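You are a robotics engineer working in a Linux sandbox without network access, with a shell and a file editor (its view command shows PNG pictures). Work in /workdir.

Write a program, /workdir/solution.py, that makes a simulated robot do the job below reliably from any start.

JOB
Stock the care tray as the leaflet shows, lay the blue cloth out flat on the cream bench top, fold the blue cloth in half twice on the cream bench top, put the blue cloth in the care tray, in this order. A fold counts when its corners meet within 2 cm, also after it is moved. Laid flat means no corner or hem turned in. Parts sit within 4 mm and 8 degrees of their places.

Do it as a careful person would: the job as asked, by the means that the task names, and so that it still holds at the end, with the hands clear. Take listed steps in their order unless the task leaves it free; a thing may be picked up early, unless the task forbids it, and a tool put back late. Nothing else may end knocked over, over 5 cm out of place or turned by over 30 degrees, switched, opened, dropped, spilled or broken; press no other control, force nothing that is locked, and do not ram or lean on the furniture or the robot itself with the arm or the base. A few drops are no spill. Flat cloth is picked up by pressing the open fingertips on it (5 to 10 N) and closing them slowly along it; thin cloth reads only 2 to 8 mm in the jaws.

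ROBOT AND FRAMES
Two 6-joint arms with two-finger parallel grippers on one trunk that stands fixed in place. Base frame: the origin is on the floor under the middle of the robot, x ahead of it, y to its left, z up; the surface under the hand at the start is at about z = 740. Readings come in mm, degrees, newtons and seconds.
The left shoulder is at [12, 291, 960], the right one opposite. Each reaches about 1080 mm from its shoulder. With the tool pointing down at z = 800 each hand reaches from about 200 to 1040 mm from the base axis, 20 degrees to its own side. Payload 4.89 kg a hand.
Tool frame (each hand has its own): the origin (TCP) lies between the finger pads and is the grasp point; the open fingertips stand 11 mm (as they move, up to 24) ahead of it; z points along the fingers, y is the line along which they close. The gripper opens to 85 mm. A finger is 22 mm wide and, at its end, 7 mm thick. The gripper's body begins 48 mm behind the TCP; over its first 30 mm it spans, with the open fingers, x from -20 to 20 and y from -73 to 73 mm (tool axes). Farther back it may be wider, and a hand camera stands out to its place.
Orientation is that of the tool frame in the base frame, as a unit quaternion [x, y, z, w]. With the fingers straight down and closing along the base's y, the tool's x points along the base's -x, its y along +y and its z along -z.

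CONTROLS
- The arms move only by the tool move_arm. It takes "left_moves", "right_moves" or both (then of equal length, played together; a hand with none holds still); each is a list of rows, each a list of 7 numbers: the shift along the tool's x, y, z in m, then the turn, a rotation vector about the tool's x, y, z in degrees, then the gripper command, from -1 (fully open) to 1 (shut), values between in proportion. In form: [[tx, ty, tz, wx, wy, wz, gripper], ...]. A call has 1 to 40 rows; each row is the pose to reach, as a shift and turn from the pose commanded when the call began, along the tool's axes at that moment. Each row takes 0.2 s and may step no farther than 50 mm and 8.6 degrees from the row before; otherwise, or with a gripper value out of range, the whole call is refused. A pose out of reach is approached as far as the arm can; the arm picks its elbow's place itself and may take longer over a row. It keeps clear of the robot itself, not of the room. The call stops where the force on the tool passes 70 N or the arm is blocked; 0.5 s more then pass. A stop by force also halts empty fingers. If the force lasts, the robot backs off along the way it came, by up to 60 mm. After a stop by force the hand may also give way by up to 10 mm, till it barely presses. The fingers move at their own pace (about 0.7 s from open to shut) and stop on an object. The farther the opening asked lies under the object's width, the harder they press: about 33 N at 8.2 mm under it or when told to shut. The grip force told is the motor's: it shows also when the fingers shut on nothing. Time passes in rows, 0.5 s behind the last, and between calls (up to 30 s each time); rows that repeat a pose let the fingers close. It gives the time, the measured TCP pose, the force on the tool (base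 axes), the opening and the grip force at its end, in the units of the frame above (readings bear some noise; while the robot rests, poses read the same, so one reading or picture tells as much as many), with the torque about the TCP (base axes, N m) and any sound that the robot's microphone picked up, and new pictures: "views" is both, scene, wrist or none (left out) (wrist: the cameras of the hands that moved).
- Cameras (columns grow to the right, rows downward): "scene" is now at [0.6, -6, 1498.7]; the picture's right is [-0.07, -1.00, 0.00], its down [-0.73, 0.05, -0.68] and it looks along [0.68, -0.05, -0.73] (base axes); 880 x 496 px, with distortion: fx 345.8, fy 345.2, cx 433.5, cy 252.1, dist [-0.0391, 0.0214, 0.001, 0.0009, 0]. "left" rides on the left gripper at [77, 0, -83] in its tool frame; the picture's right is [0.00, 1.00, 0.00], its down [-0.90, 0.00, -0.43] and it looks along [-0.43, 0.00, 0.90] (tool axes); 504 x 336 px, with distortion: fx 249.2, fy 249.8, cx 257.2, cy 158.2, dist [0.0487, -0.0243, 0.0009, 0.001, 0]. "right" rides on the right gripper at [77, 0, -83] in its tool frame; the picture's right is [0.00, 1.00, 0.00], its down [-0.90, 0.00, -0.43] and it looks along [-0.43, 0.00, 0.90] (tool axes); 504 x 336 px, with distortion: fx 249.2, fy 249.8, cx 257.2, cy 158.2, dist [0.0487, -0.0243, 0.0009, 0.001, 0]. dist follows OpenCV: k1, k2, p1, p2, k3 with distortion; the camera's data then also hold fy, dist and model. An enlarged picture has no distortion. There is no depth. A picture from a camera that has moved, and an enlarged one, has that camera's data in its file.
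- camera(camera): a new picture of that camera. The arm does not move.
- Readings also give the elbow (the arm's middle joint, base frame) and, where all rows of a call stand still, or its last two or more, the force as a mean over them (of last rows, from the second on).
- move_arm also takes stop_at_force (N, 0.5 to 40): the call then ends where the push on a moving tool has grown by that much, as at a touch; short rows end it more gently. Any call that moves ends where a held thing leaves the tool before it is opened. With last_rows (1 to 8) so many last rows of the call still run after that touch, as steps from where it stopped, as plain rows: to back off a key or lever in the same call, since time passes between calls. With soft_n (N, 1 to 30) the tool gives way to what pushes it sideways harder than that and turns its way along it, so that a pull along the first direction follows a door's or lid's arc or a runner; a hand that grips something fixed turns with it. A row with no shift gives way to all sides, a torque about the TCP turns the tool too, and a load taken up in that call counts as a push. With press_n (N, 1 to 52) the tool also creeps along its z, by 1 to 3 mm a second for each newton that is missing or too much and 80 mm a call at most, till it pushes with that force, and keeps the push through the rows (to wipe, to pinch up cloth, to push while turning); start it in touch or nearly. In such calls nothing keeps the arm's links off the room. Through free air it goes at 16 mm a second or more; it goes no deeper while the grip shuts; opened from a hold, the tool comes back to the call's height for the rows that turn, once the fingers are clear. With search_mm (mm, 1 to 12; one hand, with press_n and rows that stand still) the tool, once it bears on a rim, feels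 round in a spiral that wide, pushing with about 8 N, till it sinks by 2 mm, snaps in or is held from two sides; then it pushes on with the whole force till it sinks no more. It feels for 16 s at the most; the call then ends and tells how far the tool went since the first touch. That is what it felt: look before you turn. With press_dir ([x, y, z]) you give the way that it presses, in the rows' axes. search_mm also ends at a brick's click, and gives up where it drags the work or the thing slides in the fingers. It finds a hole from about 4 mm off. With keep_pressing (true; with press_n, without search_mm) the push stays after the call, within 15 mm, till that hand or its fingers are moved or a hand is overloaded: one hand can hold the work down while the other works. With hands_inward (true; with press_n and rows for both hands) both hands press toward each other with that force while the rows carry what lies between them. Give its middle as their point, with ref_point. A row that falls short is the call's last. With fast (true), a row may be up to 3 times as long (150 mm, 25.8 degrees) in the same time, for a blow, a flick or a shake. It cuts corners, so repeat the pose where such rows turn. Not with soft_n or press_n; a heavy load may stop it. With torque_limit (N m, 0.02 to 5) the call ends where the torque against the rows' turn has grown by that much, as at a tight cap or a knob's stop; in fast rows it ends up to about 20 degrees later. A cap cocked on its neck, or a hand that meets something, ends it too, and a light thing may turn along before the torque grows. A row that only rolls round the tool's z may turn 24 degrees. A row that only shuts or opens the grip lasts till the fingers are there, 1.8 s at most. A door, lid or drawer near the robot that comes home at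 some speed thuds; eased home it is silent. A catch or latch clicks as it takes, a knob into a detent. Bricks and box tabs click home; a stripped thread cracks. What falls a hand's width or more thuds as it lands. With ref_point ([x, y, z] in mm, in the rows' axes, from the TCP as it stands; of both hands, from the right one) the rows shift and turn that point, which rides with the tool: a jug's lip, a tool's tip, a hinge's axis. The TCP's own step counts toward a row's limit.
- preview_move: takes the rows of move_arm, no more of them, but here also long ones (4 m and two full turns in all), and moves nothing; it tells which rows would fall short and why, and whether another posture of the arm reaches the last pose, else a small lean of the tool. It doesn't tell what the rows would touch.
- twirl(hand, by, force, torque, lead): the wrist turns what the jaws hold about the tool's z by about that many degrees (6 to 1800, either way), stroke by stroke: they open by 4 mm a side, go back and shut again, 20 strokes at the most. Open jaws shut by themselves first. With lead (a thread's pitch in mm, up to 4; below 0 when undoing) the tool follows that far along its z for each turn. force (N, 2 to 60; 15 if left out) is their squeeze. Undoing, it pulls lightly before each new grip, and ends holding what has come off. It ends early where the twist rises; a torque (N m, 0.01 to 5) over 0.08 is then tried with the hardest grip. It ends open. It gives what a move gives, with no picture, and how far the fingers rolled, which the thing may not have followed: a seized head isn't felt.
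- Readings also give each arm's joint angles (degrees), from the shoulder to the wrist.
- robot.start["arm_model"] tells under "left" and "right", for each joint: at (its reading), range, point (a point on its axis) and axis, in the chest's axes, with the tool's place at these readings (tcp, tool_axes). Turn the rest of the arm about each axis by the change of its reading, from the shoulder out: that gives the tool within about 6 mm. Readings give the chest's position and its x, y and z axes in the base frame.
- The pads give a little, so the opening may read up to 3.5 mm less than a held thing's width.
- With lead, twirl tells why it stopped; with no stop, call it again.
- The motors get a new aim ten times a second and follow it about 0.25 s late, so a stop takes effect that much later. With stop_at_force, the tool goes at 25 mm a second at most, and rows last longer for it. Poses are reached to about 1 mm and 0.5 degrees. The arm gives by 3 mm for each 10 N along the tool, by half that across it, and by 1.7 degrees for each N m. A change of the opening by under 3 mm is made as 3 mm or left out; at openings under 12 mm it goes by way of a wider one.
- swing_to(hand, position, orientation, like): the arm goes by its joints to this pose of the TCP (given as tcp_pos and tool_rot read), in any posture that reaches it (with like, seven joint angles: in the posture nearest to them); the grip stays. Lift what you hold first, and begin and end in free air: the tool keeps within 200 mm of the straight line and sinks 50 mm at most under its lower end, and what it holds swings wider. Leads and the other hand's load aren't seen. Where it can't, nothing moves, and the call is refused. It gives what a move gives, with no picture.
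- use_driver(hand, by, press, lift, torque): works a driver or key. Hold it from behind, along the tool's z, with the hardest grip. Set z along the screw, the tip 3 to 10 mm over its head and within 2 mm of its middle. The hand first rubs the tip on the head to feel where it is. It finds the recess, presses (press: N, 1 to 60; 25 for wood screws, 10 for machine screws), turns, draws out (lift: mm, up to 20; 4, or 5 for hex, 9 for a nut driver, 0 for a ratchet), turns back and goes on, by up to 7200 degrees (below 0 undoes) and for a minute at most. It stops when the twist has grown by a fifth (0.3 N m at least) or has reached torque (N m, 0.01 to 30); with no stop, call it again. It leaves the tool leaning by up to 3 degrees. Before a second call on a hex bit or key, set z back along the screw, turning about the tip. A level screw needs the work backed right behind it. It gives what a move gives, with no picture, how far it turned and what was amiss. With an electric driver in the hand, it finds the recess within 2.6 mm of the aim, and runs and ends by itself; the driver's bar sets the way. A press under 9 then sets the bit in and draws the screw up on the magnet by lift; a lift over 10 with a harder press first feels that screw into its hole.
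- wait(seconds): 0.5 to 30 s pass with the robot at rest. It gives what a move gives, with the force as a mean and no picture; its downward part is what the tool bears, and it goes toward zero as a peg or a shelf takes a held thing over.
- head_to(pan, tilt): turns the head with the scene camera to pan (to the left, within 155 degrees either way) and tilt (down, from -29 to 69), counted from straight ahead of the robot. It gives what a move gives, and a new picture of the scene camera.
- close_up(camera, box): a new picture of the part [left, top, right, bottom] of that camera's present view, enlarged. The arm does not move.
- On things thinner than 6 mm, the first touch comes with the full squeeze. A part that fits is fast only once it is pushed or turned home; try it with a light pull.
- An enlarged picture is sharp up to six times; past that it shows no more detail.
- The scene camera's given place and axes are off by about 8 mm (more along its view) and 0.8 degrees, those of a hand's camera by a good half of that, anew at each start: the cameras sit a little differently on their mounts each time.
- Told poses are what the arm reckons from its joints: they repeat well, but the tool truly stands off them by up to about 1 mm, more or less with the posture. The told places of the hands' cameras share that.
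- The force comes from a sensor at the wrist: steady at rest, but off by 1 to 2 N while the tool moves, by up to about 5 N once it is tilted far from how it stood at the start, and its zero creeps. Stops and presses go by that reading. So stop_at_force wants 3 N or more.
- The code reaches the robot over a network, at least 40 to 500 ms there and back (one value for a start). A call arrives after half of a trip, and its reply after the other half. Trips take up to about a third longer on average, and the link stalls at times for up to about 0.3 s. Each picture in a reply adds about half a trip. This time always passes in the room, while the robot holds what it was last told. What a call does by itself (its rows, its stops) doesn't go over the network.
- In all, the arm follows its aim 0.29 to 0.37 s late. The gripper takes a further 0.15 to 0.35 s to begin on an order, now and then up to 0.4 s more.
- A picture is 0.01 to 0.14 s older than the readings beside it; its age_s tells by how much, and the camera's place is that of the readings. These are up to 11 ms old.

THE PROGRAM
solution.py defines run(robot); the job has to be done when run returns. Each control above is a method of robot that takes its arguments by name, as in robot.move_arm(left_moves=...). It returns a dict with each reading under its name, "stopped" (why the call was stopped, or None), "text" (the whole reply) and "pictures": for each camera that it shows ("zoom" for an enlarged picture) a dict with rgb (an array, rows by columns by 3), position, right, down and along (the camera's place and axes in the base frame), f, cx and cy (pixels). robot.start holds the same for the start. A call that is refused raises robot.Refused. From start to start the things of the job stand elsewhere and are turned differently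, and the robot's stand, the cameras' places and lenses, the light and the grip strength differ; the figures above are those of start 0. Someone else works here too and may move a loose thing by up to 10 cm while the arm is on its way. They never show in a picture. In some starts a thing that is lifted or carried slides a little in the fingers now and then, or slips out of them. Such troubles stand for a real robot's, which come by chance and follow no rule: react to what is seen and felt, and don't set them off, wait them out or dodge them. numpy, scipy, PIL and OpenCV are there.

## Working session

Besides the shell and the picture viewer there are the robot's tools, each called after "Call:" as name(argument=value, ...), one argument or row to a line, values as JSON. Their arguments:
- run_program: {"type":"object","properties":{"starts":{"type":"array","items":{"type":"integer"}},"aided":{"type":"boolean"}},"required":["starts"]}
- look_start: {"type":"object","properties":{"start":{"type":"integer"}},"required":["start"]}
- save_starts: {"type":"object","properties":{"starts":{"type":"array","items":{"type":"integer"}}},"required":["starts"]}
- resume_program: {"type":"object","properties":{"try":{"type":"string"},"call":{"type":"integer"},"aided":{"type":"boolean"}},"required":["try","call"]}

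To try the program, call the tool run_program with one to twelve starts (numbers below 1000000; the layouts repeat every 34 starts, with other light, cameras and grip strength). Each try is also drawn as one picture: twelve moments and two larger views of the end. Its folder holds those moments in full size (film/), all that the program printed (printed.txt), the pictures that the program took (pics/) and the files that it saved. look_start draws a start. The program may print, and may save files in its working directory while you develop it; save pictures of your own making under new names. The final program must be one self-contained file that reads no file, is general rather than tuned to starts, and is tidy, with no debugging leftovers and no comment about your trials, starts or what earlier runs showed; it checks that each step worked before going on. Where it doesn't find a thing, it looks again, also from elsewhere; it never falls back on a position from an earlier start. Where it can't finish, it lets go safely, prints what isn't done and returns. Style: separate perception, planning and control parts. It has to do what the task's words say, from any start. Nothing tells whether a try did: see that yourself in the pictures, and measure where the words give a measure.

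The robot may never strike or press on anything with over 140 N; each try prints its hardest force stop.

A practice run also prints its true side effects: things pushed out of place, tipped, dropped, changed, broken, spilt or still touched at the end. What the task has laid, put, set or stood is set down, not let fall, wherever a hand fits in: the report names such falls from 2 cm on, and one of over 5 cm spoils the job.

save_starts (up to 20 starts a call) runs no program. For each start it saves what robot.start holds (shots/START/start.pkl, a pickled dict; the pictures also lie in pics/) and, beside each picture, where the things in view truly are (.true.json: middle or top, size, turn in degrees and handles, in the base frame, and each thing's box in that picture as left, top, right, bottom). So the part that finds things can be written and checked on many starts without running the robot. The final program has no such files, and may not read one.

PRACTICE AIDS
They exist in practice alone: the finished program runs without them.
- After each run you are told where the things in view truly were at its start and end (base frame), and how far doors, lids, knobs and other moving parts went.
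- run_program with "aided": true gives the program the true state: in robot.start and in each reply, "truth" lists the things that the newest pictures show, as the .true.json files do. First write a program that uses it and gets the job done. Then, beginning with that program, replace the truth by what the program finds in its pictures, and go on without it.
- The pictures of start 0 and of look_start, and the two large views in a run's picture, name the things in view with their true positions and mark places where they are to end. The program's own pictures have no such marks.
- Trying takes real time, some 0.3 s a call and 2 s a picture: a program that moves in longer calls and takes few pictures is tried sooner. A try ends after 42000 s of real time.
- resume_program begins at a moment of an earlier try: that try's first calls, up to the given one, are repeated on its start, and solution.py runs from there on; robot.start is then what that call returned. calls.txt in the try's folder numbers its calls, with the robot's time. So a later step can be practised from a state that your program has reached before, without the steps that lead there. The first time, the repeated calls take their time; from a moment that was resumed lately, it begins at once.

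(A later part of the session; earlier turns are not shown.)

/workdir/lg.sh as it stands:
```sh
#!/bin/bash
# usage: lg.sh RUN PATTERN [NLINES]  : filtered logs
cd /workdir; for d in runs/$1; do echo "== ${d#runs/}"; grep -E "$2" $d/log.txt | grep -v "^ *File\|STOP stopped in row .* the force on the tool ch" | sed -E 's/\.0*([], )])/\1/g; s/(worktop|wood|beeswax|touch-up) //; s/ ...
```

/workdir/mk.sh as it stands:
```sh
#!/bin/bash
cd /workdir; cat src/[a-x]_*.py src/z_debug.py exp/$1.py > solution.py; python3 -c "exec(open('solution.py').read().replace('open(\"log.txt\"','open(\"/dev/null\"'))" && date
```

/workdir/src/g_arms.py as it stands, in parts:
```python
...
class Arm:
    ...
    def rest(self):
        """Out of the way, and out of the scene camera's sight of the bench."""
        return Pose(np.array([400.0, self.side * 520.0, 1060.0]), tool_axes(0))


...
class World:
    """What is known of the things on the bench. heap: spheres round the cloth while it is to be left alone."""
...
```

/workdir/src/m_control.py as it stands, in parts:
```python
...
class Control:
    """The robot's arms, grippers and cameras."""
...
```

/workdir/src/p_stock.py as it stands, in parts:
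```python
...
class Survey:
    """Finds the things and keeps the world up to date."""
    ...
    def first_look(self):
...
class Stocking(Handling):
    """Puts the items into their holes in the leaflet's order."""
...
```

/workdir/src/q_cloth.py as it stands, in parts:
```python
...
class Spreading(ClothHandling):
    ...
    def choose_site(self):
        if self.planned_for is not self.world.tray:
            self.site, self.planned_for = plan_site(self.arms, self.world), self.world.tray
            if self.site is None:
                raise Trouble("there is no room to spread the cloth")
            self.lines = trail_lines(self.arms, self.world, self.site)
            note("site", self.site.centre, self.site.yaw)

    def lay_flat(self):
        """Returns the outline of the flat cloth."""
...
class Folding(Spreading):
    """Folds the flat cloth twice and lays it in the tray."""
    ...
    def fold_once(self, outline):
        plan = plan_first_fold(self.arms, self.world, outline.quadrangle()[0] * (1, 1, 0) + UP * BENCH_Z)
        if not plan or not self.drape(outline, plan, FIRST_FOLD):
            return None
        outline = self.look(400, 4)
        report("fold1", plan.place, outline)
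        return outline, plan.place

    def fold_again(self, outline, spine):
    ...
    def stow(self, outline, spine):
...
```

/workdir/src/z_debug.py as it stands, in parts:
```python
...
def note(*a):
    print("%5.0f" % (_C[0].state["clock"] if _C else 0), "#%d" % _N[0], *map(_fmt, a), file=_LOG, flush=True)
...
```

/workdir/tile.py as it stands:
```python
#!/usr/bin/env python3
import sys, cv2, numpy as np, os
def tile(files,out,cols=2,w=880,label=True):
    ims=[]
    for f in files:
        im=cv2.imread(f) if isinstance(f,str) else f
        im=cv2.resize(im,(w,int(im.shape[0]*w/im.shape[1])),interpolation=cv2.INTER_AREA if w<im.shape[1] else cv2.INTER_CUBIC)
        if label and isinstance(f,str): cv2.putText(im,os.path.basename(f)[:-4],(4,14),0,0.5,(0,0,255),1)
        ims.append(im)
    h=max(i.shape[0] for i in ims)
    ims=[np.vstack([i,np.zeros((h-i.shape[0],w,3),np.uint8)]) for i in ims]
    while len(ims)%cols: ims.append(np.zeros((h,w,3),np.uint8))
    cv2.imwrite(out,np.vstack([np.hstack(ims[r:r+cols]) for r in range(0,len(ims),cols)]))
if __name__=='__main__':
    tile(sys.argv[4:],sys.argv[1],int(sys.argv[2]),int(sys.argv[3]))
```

View /workdir/v/a.png

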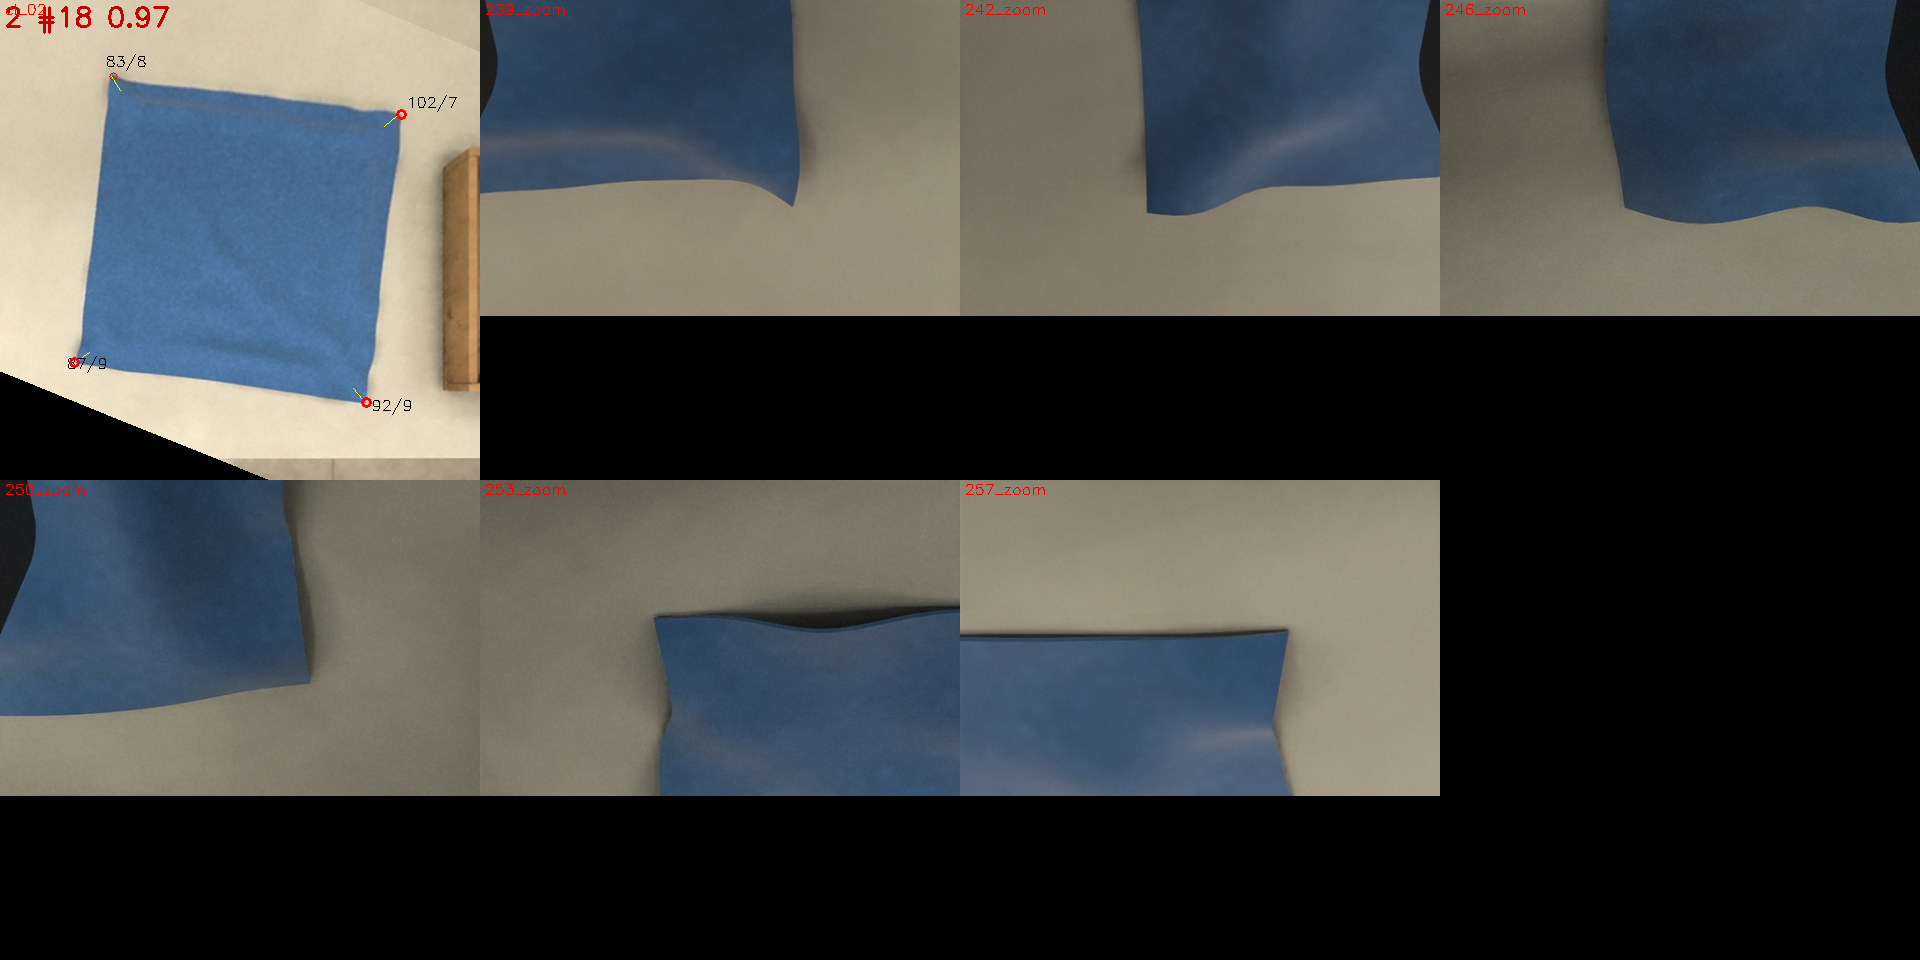

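```bash
cd /workdir && cat >> src/z_debug.py <<'E'
def save_cal(robot, control, survey):
    w, st = control.world, robot.start
    pickle.dump((control.mounts, survey.references, [(t.centre, t.yaw) for t in (w.bench, w.tray, w.leaflet)],
                 {"arm_model": st["arm_model"], "chest position": st["chest position"], "pictures": {"scene": {"position": st["pictures"]["scene"]["position"]}}}, True), open("cal.pkl", "wb"))
E
cat > exp/w1.py <<'E'
def run(robot):
    world = World(); control = Control(robot, world); survey = Survey(control)
    try:
        survey.first_look(); Stocking(control, survey).run(); save_cal(robot, control, survey); note("STOCKED")
        f = Folding(control, survey)
        o = f.lay_flat(); f.choose_site()
        r = f.fold_once(o); r = r and f.fold_again(*r); r = r and f.stow(*r)
        control.rest()
    except Exception:
        note(traceback.format_exc())
E
./mk.sh w1
```

```text
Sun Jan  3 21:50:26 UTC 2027
```

Call:
run_program(
  starts=[0,1,2,3,4,5,6,7,8,9,10,11],
  aided=true,
)

```text
start 0: the program ran to its end; ended at 694 s after 412 calls; force stops 0; side effects: none; picture: runs/046_start0/film.png
truly, at the start (base frame, mm): care tray middle [657.0, -250.0, 760.0], turned -94.0 degrees; worktop oil bottle middle [721.0, -503.0, 793.0], turned 64.0 degrees; wood soap bottle middle [525.0, -538.0, 789.0], turned -122.0 degrees; beeswax jar middle [616.0, -499.0, 766.0], turned 174.0 degrees; touch-up stick middle [866.0, -277.0, 775.0], turned 145.0 degrees; touch-up pen middle [886.0, -156.0, 776.0], turned -83.0 degrees; blue cloth middle [673.0, 76.0, 758.0], its own corners [[610.0, 171.0, 741.0], [649.0, 75.0, 741.0], [789.0, 17.0, 741.0], [631.0, 72.0, 782.0]], 20% lying open; cream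 bench top top [880.0, -100.0, 740.0], turned -90.0 degrees; care tray top [661.0, -204.0, 746.0], turned -94.0 degrees
truly, at the end (base frame, mm): care tray middle [657.0, -250.0, 760.0], turned -94.0 degrees; worktop oil bottle middle [729.0, -360.0, 799.0], turned -93.0 degrees; wood soap bottle middle [675.0, -357.0, 795.0], turned -93.0 degrees; beeswax jar middle [619.0, -353.0, 772.0], turned -93.0 degrees; touch-up stick middle [564.0, -323.0, 781.0], turned 127.0 degrees; touch-up pen middle [561.0, -374.0, 782.0], turned -61.0 degrees; blue cloth middle [653.0, -198.0, 750.0], its own corners [[724.0, -145.0, 751.0], [732.0, -137.0, 753.0], [729.0, -125.0, 749.0], [704.0, -121.0, 750.0]], 25% lying open; cream bench top top [880.0, -100.0, 740.0], turned -90.0 degrees; care tray top [661.0, -204.0, 746.0], turned -94.0 degrees

start 1: the program ran to its end; ended at 589 s after 376 calls; force stops 0; side effects: none; picture: runs/046_start1/film.png
truly, at the start (base frame, mm): care tray middle [660.0, -220.0, 760.0], turned -90.0 degrees; worktop oil bottle middle [703.0, -525.0, 793.0], turned -90.0 degrees; wood soap bottle middle [539.0, -427.0, 789.0], turned -2.0 degrees; beeswax jar middle [886.0, -215.0, 766.0], turned -69.0 degrees; touch-up stick middle [895.0, -307.0, 775.0], turned -139.0 degrees; touch-up pen middle [897.0, -132.0, 776.0], turned -73.0 degrees; blue cloth middle [661.0, 143.0, 757.0], its own corners [[657.0, 269.0, 741.0], [666.0, 164.0, 740.0], [752.0, 32.0, 741.0], [601.0, 159.0, 741.0]], 26% lying open; cream bench top top [880.0, -50.0, 740.0], turned -90.0 degrees; care tray top [660.0, -174.0, 746.0], turned -90.0 degrees
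truly, at the end (base frame, mm): care tray middle [660.0, -220.0, 760.0], turned -90.0 degrees; worktop oil bottle middle [739.0, -325.0, 799.0], turned -88.0 degrees; wood soap bottle middle [685.0, -324.0, 795.0], turned -91.0 degrees; beeswax jar middle [629.0, -324.0, 772.0], turned -88.0 degrees; touch-up stick middle [573.0, -299.0, 781.0], turned -168.0 degrees; touch-up pen middle [573.0, -350.0, 782.0], turned -43.0 degrees; blue cloth middle [651.0, -140.0, 757.0], its own corners [[708.0, -243.0, 757.0], [695.0, -219.0, 754.0], [735.0, -58.0, 769.0], [754.0, -126.0, 758.0]], 33% lying open; cream bench top top [880.0, -50.0, 740.0], turned -90.0 degrees; care tray top [660.0, -174.0, 746.0], turned -90.0 degrees

start 2: the program ran to its end; ended at 703 s after 452 calls; force stops 0; side effects: none; picture: runs/046_start2/film.png
truly, at the start (base frame, mm): care tray middle [654.0, -105.0, 760.0], turned -93.0 degrees; worktop oil bottle middle [717.0, -393.0, 793.0], turned -23.0 degrees; wood soap bottle middle [629.0, -412.0, 789.0], turned -64.0 degrees; beeswax jar middle [867.0, -240.0, 766.0], turned -28.0 degrees; touch-up stick middle [845.0, 21.0, 775.0], turned -83.0 degrees; touch-up pen middle [809.0, 86.0, 776.0], turned -92.0 degrees; blue cloth middle [702.0, 305.0, 757.0], its own corners [[629.0, 402.0, 741.0], [664.0, 311.0, 743.0], [813.0, 267.0, 741.0], [689.0, 310.0, 780.0]], 19% lying open; cream bench top top [880.0, 100.0, 740.0], turned -90.0 degrees; care tray top [657.0, -59.0, 746.0], turned -93.0 degrees
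truly, at the end (base frame, mm): care tray middle [654.0, -105.0, 760.0], turned -93.0 degrees; worktop oil bottle middle [728.0, -213.0, 799.0], turned -91.0 degrees; wood soap bottle middle [676.0, -210.0, 795.0], turned -92.0 degrees; beeswax jar middle [619.0, -208.0, 772.0], turned -93.0 degrees; touch-up stick middle [564.0, -179.0, 781.0], turned -103.0 degrees; touch-up pen middle [562.0, -232.0, 782.0], turned 178.0 degrees; blue cloth middle [642.0, -59.0, 752.0], its own corners [[705.0, -117.0, 747.0], [708.0, -139.0, 747.0], [700.0, -155.0, 754.0], [699.0, -111.0, 746.0]], 27% lying open; cream bench top top [880.0, 100.0, 740.0], turned -90.0 degrees; care tray top [657.0, -59.0, 746.0], turned -93.0 degrees

start 3: the program ran to its end; ended at 538 s after 333 calls; force stops 0; side effects: none; picture: runs/046_start3/film.png
truly, at the start (base frame, mm): care tray middle [660.0, 20.0, 760.0], turned -84.0 degrees; worktop oil bottle middle [848.0, -160.0, 793.0], turned 93.0 degrees; wood soap bottle middle [830.0, -77.0, 789.0], turned -95.0 degrees; beeswax jar middle [670.0, -195.0, 766.0], turned 24.0 degrees; touch-up stick middle [783.0, -199.0, 775.0], turned -11.0 degrees; touch-up pen middle [814.0, 35.0, 776.0], turned -77.0 degrees; blue cloth middle [683.0, 417.0, 759.0], its own corners [[677.0, 545.0, 744.0], [655.0, 428.0, 741.0], [767.0, 329.0, 741.0], [648.0, 416.0, 785.0]], 19% lying open; cream bench top top [880.0, 200.0, 740.0], turned -90.0 degrees; care tray top [655.0, 66.0, 746.0], turned -84.0 degrees
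truly, at the end (base frame, mm): care tray middle [660.0, 20.0, 760.0], turned -84.0 degrees; worktop oil bottle middle [748.0, -76.0, 799.0], turned -82.0 degrees; wood soap bottle middle [697.0, -81.0, 795.0], turned -85.0 degrees; blue cloth middle [724.0, 409.0, 743.0], its own corners [[708.0, 596.0, 754.0], [893.0, 408.0, 741.0], [743.0, 208.0, 750.0], [531.0, 388.0, 741.0]], 88% lying open; cream bench top top [880.0, 200.0, 740.0], turned -90.0 degrees; care tray top [655.0, 66.0, 746.0], turned -84.0 degrees; care kit leaflet middle [1001.0, -25.0, 873.0], turned -87.0 degrees

start 4: the program ran to its end; ended at 670 s after 446 calls; force stops 0; side effects: none; picture: runs/046_start4/film.png
truly, at the start (base frame, mm): care tray middle [640.0, -70.0, 760.0], turned -96.0 degrees; worktop oil bottle middle [858.0, -146.0, 793.0], turned -87.0 degrees; wood soap bottle middle [714.0, -287.0, 789.0], turned 97.0 degrees; beeswax jar middle [537.0, -362.0, 766.0], turned 64.0 degrees; touch-up stick middle [835.0, 27.0, 775.0], turned -139.0 degrees; touch-up pen middle [859.0, -16.0, 776.0], turned -117.0 degrees; blue cloth middle [676.0, 261.0, 756.0], its own corners [[654.0, 382.0, 745.0], [667.0, 281.0, 740.0], [799.0, 201.0, 749.0], [592.0, 263.0, 741.0]], 28% lying open; cream bench top top [880.0, 100.0, 740.0], turned -90.0 degrees; care tray top [645.0, -25.0, 746.0], turned -96.0 degrees
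truly, at the end (base frame, mm): care tray middle [640.0, -70.0, 760.0], turned -96.0 degrees; worktop oil bottle middle [708.0, -183.0, 799.0], turned -98.0 degrees; wood soap bottle middle [656.0, -177.0, 795.0], turned -96.0 degrees; beeswax jar middle [597.0, -172.0, 772.0], turned -96.0 degrees; touch-up stick middle [546.0, -140.0, 781.0], turned -159.0 degrees; touch-up pen middle [540.0, -193.0, 782.0], turned -107.0 degrees; blue cloth middle [638.0, -28.0, 751.0], its own corners [[698.0, -115.0, 751.0], [681.0, -105.0, 748.0], [696.0, -99.0, 747.0], [700.0, -104.0, 747.0]], 26% lying open; cream bench top top [880.0, 100.0, 740.0], turned -90.0 degrees; care tray top [645.0, -25.0, 746.0], turned -96.0 degrees

start 5: the program ran to its end; ended at 611 s after 381 calls; force stops 0; side effects: none; picture: runs/046_start5/film.png
truly, at the start (base frame, mm): care tray middle [641.0, -109.0, 760.0], turned 94.0 degrees; worktop oil bottle middle [837.0, -325.0, 793.0], turned 130.0 degrees; wood soap bottle middle [842.0, -204.0, 789.0], turned 120.0 degrees; beeswax jar middle [608.0, -474.0, 766.0], turned 176.0 degrees; touch-up stick middle [729.0, -373.0, 775.0], turned 6.0 degrees; touch-up pen middle [857.0, 44.0, 776.0], turned -121.0 degrees; blue cloth middle [648.0, 224.0, 760.0], its own corners [[657.0, 347.0, 743.0], [669.0, 245.0, 741.0], [715.0, 99.0, 741.0], [623.0, 270.0, 785.0]], 20% lying open; cream bench top top [880.0, 50.0, 740.0], turned -90.0 degrees; care tray top [644.0, -155.0, 746.0], turned 94.0 degrees; care kit leaflet middle [1036.0, -197.0, 873.0], turned -104.0 degrees
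truly, at the end (base frame, mm): care tray middle [641.0, -109.0, 760.0], turned 94.0 degrees; worktop oil bottle middle [556.0, -8.0, 799.0], turned 100.0 degrees; wood soap bottle middle [609.0, -5.0, 795.0], turned 97.0 degrees; beeswax jar middle [666.0, -2.0, 772.0], turned 95.0 degrees; touch-up stick middle [723.0, -24.0, 781.0], turned -14.0 degrees; touch-up pen middle [719.0, 28.0, 782.0], turned 158.0 degrees; blue cloth middle [641.0, -132.0, 755.0], its own corners [[552.0, -97.0, 753.0], [569.0, -133.0, 747.0], [578.0, -223.0, 749.0], [577.0, -191.0, 756.0]], 29% lying open; cream bench top top [880.0, 50.0, 740.0], turned -90.0 degrees; care tray top [644.0, -155.0, 746.0], turned 94.0 degrees

start 6: the program ran to its end; ended at 595 s after 357 calls; force stops 0; side effects: none; picture: runs/046_start6/film.png
truly, at the start (base frame, mm): care tray middle [684.0, -160.0, 760.0], turned -91.0 degrees; worktop oil bottle middle [868.0, -189.0, 793.0], turned -43.0 degrees; wood soap bottle middle [795.0, -368.0, 789.0], turned -171.0 degrees; beeswax jar middle [632.0, -370.0, 766.0], turned -156.0 degrees; touch-up stick middle [781.0, -466.0, 775.0], turned -48.0 degrees; touch-up pen middle [936.0, -128.0, 776.0], turned -121.0 degrees; blue cloth middle [698.0, 180.0, 756.0], its own corners [[686.0, 300.0, 743.0], [708.0, 211.0, 741.0], [780.0, 75.0, 741.0], [709.0, 238.0, 779.0]], 24% lying open; cream bench top top [930.0, 0.0, 740.0], turned -90.0 degrees; care tray top [684.0, -114.0, 746.0], turned -91.0 degrees
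truly, at the end (base frame, mm): care tray middle [684.0, -160.0, 760.0], turned -91.0 degrees; worktop oil bottle middle [759.0, -265.0, 799.0], turned -90.0 degrees; wood soap bottle middle [708.0, -266.0, 795.0], turned -90.0 degrees; beeswax jar middle [650.0, -265.0, 772.0], turned -90.0 degrees; touch-up stick middle [595.0, -239.0, 781.0], turned -68.0 degrees; touch-up pen middle [595.0, -289.0, 782.0], turned -92.0 degrees; blue cloth middle [672.0, -121.0, 753.0], its own corners [[708.0, -83.0, 747.0], [716.0, -41.0, 747.0], [734.0, -31.0, 751.0], [761.0, -84.0, 750.0]], 28% lying open; cream bench top top [930.0, 0.0, 740.0], turned -90.0 degrees; care tray top [684.0, -114.0, 746.0], turned -91.0 degrees

start 7: the program ran to its end; ended at 662 s after 368 calls; force stops 0; side effects: none; picture: runs/046_start7/film.png
truly, at the start (base frame, mm): care tray middle [670.0, -243.0, 760.0], turned -86.0 degrees; worktop oil bottle middle [684.0, -526.0, 793.0], turned 28.0 degrees; wood soap bottle middle [839.0, -501.0, 789.0], turned 20.0 degrees; beeswax jar middle [863.0, -422.0, 766.0], turned 20.0 degrees; touch-up stick middle [657.0, -445.0, 775.0], turned 121.0 degrees; touch-up pen middle [848.0, -135.0, 776.0], turned -67.0 degrees; blue cloth middle [777.0, 96.0, 757.0], its own corners [[780.0, 212.0, 741.0], [757.0, 107.0, 741.0], [841.0, -46.0, 754.0], [720.0, 149.0, 745.0]], 27% lying open; cream bench top top [930.0, -100.0, 740.0], turned -90.0 degrees; care tray top [667.0, -197.0, 746.0], turned -86.0 degrees
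truly, at the end (base frame, mm): care tray middle [670.0, -243.0, 760.0], turned -86.0 degrees; worktop oil bottle middle [756.0, -344.0, 799.0], turned -82.0 degrees; wood soap bottle middle [704.0, -347.0, 795.0], turned -87.0 degrees; beeswax jar middle [647.0, -350.0, 772.0], turned -92.0 degrees; touch-up stick middle [589.0, -328.0, 781.0], turned 102.0 degrees; blue cloth middle [710.0, 163.0, 746.0], its own corners [[849.0, 295.0, 741.0], [677.0, 241.0, 757.0], [588.0, 33.0, 741.0], [795.0, 35.0, 741.0]], 66% lying open; cream bench top top [930.0, -100.0, 740.0], turned -90.0 degrees; care tray top [667.0, -197.0, 746.0], turned -86.0 degrees

start 8: the program ran to its end; ended at 480 s after 321 calls; force stops 0; side effects: none; picture: runs/046_start8/film.png
truly, at the start (base frame, mm): care tray middle [705.0, -209.0, 760.0], turned -91.0 degrees; worktop oil bottle middle [980.0, -275.0, 793.0], turned 104.0 degrees; wood soap bottle middle [703.0, -453.0, 789.0], turned 131.0 degrees; beeswax jar middle [976.0, -390.0, 766.0], turned 145.0 degrees; touch-up stick middle [782.0, -522.0, 775.0], turned 49.0 degrees; touch-up pen middle [955.0, -92.0, 776.0], turned -64.0 degrees; blue cloth middle [778.0, 158.0, 757.0], its own corners [[721.0, 263.0, 741.0], [740.0, 161.0, 744.0], [865.0, 63.0, 741.0], [850.0, 199.0, 741.0]], 26% lying open; cream bench top top [930.0, -50.0, 740.0], turned -90.0 degrees; care tray top [705.0, -163.0, 746.0], turned -91.0 degrees
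truly, at the end (base frame, mm): care tray middle [705.0, -209.0, 760.0], turned -91.0 degrees; worktop oil bottle middle [781.0, -315.0, 799.0], turned -91.0 degrees; wood soap bottle middle [730.0, -313.0, 795.0], turned -87.0 degrees; beeswax jar middle [672.0, -314.0, 772.0], turned -90.0 degrees; touch-up stick middle [616.0, -286.0, 781.0], turned 38.0 degrees; touch-up pen middle [616.0, -339.0, 782.0], turned -34.0 degrees; blue cloth middle [690.0, -156.0, 750.0], its own corners [[760.0, -90.0, 753.0], [762.0, -96.0, 748.0], [760.0, -80.0, 747.0], [747.0, -81.0, 747.0]], 25% lying open; cream bench top top [930.0, -50.0, 740.0], turned -90.0 degrees; care tray top [705.0, -163.0, 746.0], turned -91.0 degrees

start 9: the program ran to its end; ended at 1055 s after 619 calls; force stops 0; side effects: none; picture: runs/046_start9/film.png
truly, at the start (base frame, mm): care tray middle [716.0, -127.0, 760.0], turned -86.0 degrees; worktop oil bottle middle [756.0, -406.0, 793.0], turned 25.0 degrees; wood soap bottle middle [544.0, -280.0, 789.0], turned -43.0 degrees; beeswax jar middle [634.0, -346.0, 766.0], turned -157.0 degrees; touch-up stick middle [893.0, -286.0, 775.0], turned -159.0 degrees; touch-up pen middle [864.0, -70.0, 776.0], turned -113.0 degrees; blue cloth middle [673.0, 205.0, 757.0], its own corners [[634.0, 320.0, 744.0], [645.0, 221.0, 742.0], [777.0, 131.0, 741.0], [610.0, 175.0, 741.0]], 23% lying open; cream bench top top [930.0, 50.0, 740.0], turned -90.0 degrees; care tray top [713.0, -81.0, 746.0], turned -86.0 degrees
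truly, at the end (base frame, mm): care tray middle [716.0, -127.0, 760.0], turned -86.0 degrees; worktop oil bottle middle [801.0, -227.0, 799.0], turned -86.0 degrees; wood soap bottle middle [749.0, -230.0, 795.0], turned -85.0 degrees; beeswax jar middle [692.0, -234.0, 772.0], turned -80.0 degrees; touch-up stick middle [634.0, -212.0, 781.0], turned 171.0 degrees; blue cloth middle [750.0, 287.0, 742.0], its own corners [[735.0, 85.0, 755.0], [582.0, 294.0, 741.0], [757.0, 492.0, 746.0], [936.0, 275.0, 755.0]], 93% lying open; cream bench top top [930.0, 50.0, 740.0], turned -90.0 degrees; care tray top [713.0, -81.0, 746.0], turned -86.0 degrees

start 10: the program ran to its end; ended at 539 s after 367 calls; force stops 0; side effects: none; picture: runs/046_start10/film.png
truly, at the start (base frame, mm): care tray middle [647.0, -115.0, 760.0], turned -86.0 degrees; worktop oil bottle middle [798.0, -370.0, 793.0], turned -179.0 degrees; wood soap bottle middle [849.0, -128.0, 789.0], turned 134.0 degrees; beeswax jar middle [635.0, -391.0, 766.0], turned -161.0 degrees; touch-up stick middle [869.0, -188.0, 775.0], turned -147.0 degrees; touch-up pen middle [809.0, -35.0, 776.0], turned -96.0 degrees; blue cloth middle [681.0, 215.0, 757.0], its own corners [[636.0, 325.0, 741.0], [649.0, 232.0, 746.0], [786.0, 138.0, 741.0], [610.0, 160.0, 741.0]], 25% lying open; cream bench top top [880.0, 50.0, 740.0], turned -90.0 degrees; care tray top [644.0, -70.0, 746.0], turned -86.0 degrees
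truly, at the end (base frame, mm): care tray middle [647.0, -115.0, 760.0], turned -86.0 degrees; worktop oil bottle middle [731.0, -214.0, 799.0], turned -87.0 degrees; wood soap bottle middle [680.0, -218.0, 795.0], turned -82.0 degrees; beeswax jar middle [624.0, -222.0, 772.0], turned -84.0 degrees; touch-up stick middle [566.0, -201.0, 781.0], turned -177.0 degrees; touch-up pen middle [569.0, -252.0, 782.0], turned -76.0 degrees; blue cloth middle [630.0, -54.0, 752.0], its own corners [[655.0, 32.0, 765.0], [686.0, 19.0, 757.0], [690.0, 22.0, 750.0], [667.0, 3.0, 747.0]], 27% lying open; cream bench top top [880.0, 50.0, 740.0], turned -90.0 degrees; care tray top [644.0, -70.0, 746.0], turned -86.0 degrees

start 11: the program ran to its end; ended at 667 s after 376 calls; force stops 0; side effects: none; picture: runs/046_start11/film.png
truly, at the start (base frame, mm): care tray middle [659.0, -94.0, 760.0], turned -96.0 degrees; worktop oil bottle middle [834.0, -221.0, 793.0], turned -55.0 degrees; wood soap bottle middle [807.0, -334.0, 789.0], turned -137.0 degrees; beeswax jar middle [538.0, -399.0, 766.0], turned 176.0 degrees; touch-up stick middle [729.0, -362.0, 775.0], turned -84.0 degrees; touch-up pen middle [827.0, -47.0, 776.0], turned -66.0 degrees; blue cloth middle [629.0, 257.0, 757.0], its own corners [[615.0, 381.0, 741.0], [617.0, 282.0, 741.0], [711.0, 143.0, 741.0], [670.0, 287.0, 743.0]], 24% lying open; cream bench top top [880.0, 100.0, 740.0], turned -90.0 degrees; care tray top [663.0, -48.0, 746.0], turned -96.0 degrees
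truly, at the end (base frame, mm): care tray middle [659.0, -94.0, 760.0], turned -96.0 degrees; worktop oil bottle middle [725.0, -206.0, 799.0], turned -93.0 degrees; wood soap bottle middle [675.0, -201.0, 795.0], turned -96.0 degrees; beeswax jar middle [617.0, -195.0, 772.0], turned -92.0 degrees; touch-up stick middle [564.0, -163.0, 781.0], turned -105.0 degrees; touch-up pen middle [558.0, -215.0, 782.0], turned -56.0 degrees; blue cloth middle [649.0, -51.0, 750.0], its own corners [[706.0, -127.0, 756.0], [715.0, -122.0, 760.0], [686.0, -142.0, 750.0], [677.0, -111.0, 746.0]], 28% lying open; cream bench top top [880.0, 100.0, 740.0], turned -90.0 degrees; care tray top [663.0, -48.0, 746.0], turned -96.0 degrees
```

```bash
cd /workdir && W=170 ./lg.sh '046*' 'STOCKED|FLAT|GAP|Error|Trouble|LOST|ANEW'
```

```text
== 046_start0
218 #190 STOCKED
574 #357 FLAT
613 #375 GAP fold1 ((20 [-14,13,8]) (15 [7,-14,0])) sil [294,141,292,147] [298,125,296,136] 9.43 0.50
651 #393 GAP fold2 39 [2,0,1,3] [[15,14,3],[-5,5,5],[32,-6,7]] sil [143,148,154,151] [140,145,129,151] 8.27 0.26
691 #411 GAP stow 32 [2,3,0,1] [[25,-2,1],[4,20,2],[-4,12,4]] sil [141,141,151,144] [139,138,139,142] 7.81 0.25
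== 046_start1
189 #190 STOCKED
477 #321 FLAT
517 #339 GAP fold1 ((18 [15,7,7]) (9 [-5,-8,2])) sil [296,142,301,145] [299,113,301,145] 10.2 0.51
553 #357 GAP fold2 ((40 [-35,19,0]) (88 [-32,81,10])) sil [154,147,251,203] [142,143,215,161] 34.9 0.36
585 #375 GAP stow ((27 [-13,24,3]) (71 [19,-68,11])) sil [140,129,254,220] [137,130,216,190] 27.8 0.35
== 046_start10
219 #209 STOCKED
428 #312 FLAT
464 #330 GAP fold1 ((9 [-7,-6,0]) (7 [-6,-4,2])) sil [295,146,295,146] [297,134,293,144] 5.69 0.52
504 #348 GAP fold2 21 [1,2,0,3] [[-19,-10,1],[-13,5,8],[-16,-6,10]] sil [143,152,149,151] [144,145,148,149] 6.08 0.27
535 #366 GAP stow 39 [3,2,1,0] [[-24,-17,3],[-20,-15,10],[10,-30,18]] sil [156,147,170,144] [152,139,164,101] 20.6 0.27
== 046_start11
262 #187 STOCKED
526 #315 FLAT
568 #336 GAP fold1 ((16 [-1,-10,13]) (11 [8,7,0])) sil [293,143,298,146] [295,132,296,143] 7.94 0.51
623 #357 GAP fold2 67 [0,1,2,3] [[4,3,0],[58,-33,0],[12,4,15]] sil [153,150,165,157] [147,146,137,154] 18.9 0.29
662 #375 GAP stow 42 [3,2,0,1] [[-12,30,4],[-30,13,10],[-39,7,14]] sil [142,165,158,144] [144,134,151,144] 18 0.27
== 046_start2
192 #188 STOCKED
581 #394 FLAT
620 #412 GAP fold1 ((7 [2,7,0]) (5 [-1,-4,3])) sil [292,146,301,145] [294,139,299,143] 4.37 0.52
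661 #430 GAP fold2 27 [1,2,0,3] [[18,-20,0],[0,-9,2],[4,-9,3]] sil [143,148,154,155] [141,146,141,150] 7.90 0.27
699 #451 GAP stow 45 [3,0,1,2] [[-6,6,1],[-10,28,1],[-3,44,8]] sil [146,133,166,152] [137,132,147,147] 17.1 0.26
== 046_start3
187 #190 STOCKED
raise Trouble("the cloth is not laid out flat")
<run_path>.Trouble: the cloth is not laid out flat
== 046_start4
220 #205 STOCKED
552 #391 FLAT
591 #409 GAP fold1 ((20 [-17,-11,0]) (13 [-5,-8,9])) sil [293,144,301,146] [298,111,306,142] 9.59 0.51
634 #427 GAP fold2 26 [0,3,1,2] [[-16,18,1],[4,2,4],[-14,13,8]] sil [144,149,147,157] [143,139,134,154] 10.1 0.27
666 #445 GAP stow 20 [2,3,1,0] [[-4,5,0],[14,7,1],[-4,16,4]] sil [147,146,154,134] [142,145,143,144] 8.14 0.25
== 046_start5
198 #191 STOCKED
492 #326 FLAT
532 #344 GAP fold1 ((18 [9,-6,14]) (5 [-3,-3,3])) sil [293,143,299,147] [291,140,298,144] 1.84 0.51
574 #362 GAP fold2 77 [0,1,2,3] [[34,8,0],[39,-66,0],[37,-47,14]] sil [143,169,166,160] [145,138,158,142] 21.5 0.30
608 #380 GAP stow 129 [1,2,0,3] [[3,-90,2],[-15,37,6],[4,-58,9]] sil [155,169,184,139] [149,120,173,140] 22.2 0.30
== 046_start6
233 #187 STOCKED
468 #296 FLAT
512 #320 GAP fold1 ((16 [0,12,11]) (12 [4,-11,3])) sil [295,144,300,144] [297,139,305,131] 10.6 0.51
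554 #338 GAP fold2 58 [1,2,3,0] [[-11,-3,0],[-37,-45,0],[-41,-35,3]] sil [143,184,164,147] [144,172,129,138] 26.7 0.29
591 #356 GAP stow 62 [0,1,3,2] [[-8,-42,0],[-53,0,3],[-25,-52,4]] sil [134,163,162,144] [130,148,154,135] 17.7 0.27
== 046_start7
130 #101 LOST 21.3
261 #215 STOCKED
478 #297 LOST (2.40 2.80)
raise Trouble("the cloth is not laid out flat")
<run_path>.Trouble: the cloth is not laid out flat
== 046_start8
223 #196 STOCKED
371 #266 FLAT
405 #284 GAP fold1 ((9 [-2,8,3]) (11 [5,-10,0])) sil [292,146,300,148] [295,142,299,140] 4.79 0.52
443 #302 GAP fold2 25 [2,1,3,0] [[2,2,1],[22,-12,1],[4,-3,6]] sil [147,150,152,145] [146,154,140,146] 6.22 0.27
477 #320 GAP stow 21 [2,3,1,0] [[13,1,0],[-2,16,1],[-0,10,6]] sil [142,146,152,137] [142,143,149,132] 2.67 0.25
== 046_start9
114 #90 LOST 31.5
264 #234 STOCKED
raise Trouble("the cloth is not laid out flat")
<run_path>.Trouble: the cloth is not laid out flat
```

```bash
cd /workdir && cat > sh.py <<'E'
#!/usr/bin/env python3
# usage: sh.py RUN STARTS(comma) SLICE COLS WIDTH [crop]
import sys,glob,numpy as np,cv2
from tile import tile
n=int(sys.argv[4]); fs=[]; c=int(sys.argv[6]) if len(sys.argv)>6 else 0
for s in sys.argv[2].split(','):
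    f=eval('sorted(glob.glob("runs/%s_start%s/cl_*.png"))[%s]'%(sys.argv[1],s,sys.argv[3])); ims=[cv2.imread(x) for x in f]
    if c: ims=[np.ascontiguousarray(i[c:-c,c:-c]) for i in ims]
    if ims: cv2.putText(ims[0],'S'+s,(4,ims[0].shape[0]-10),0,1.3,(0,160,0),3)
    fs+=ims+[np.zeros((480,480,3),np.uint8)]*(-len(f)%n)
tile(fs,'v/a.png',n,int(sys.argv[5]),label=False)
E
chmod +x sh.py; ./sh.py 046 0,1,2,4,5,6,8,10,11 -4: 4 250; python3 - <<'P'
import cv2,numpy as np
im=cv2.imread('/workdir/v/a.png'); h=im.shape[0]//9; im=np.vstack([im,np.zeros_like(im[:h])]); cv2.imwrite('/workdir/v/a.png',np.hstack([im[:5*h],im[5*h:]]))
P
for s in 0 1 2 3 4 5 6 7 8 9 10 11; do ls runs/046_start$s/cl_*.png | wc -l; done | xargs
```

```text
16 14 19 10 16 14 11 10 9 27 11 11
```

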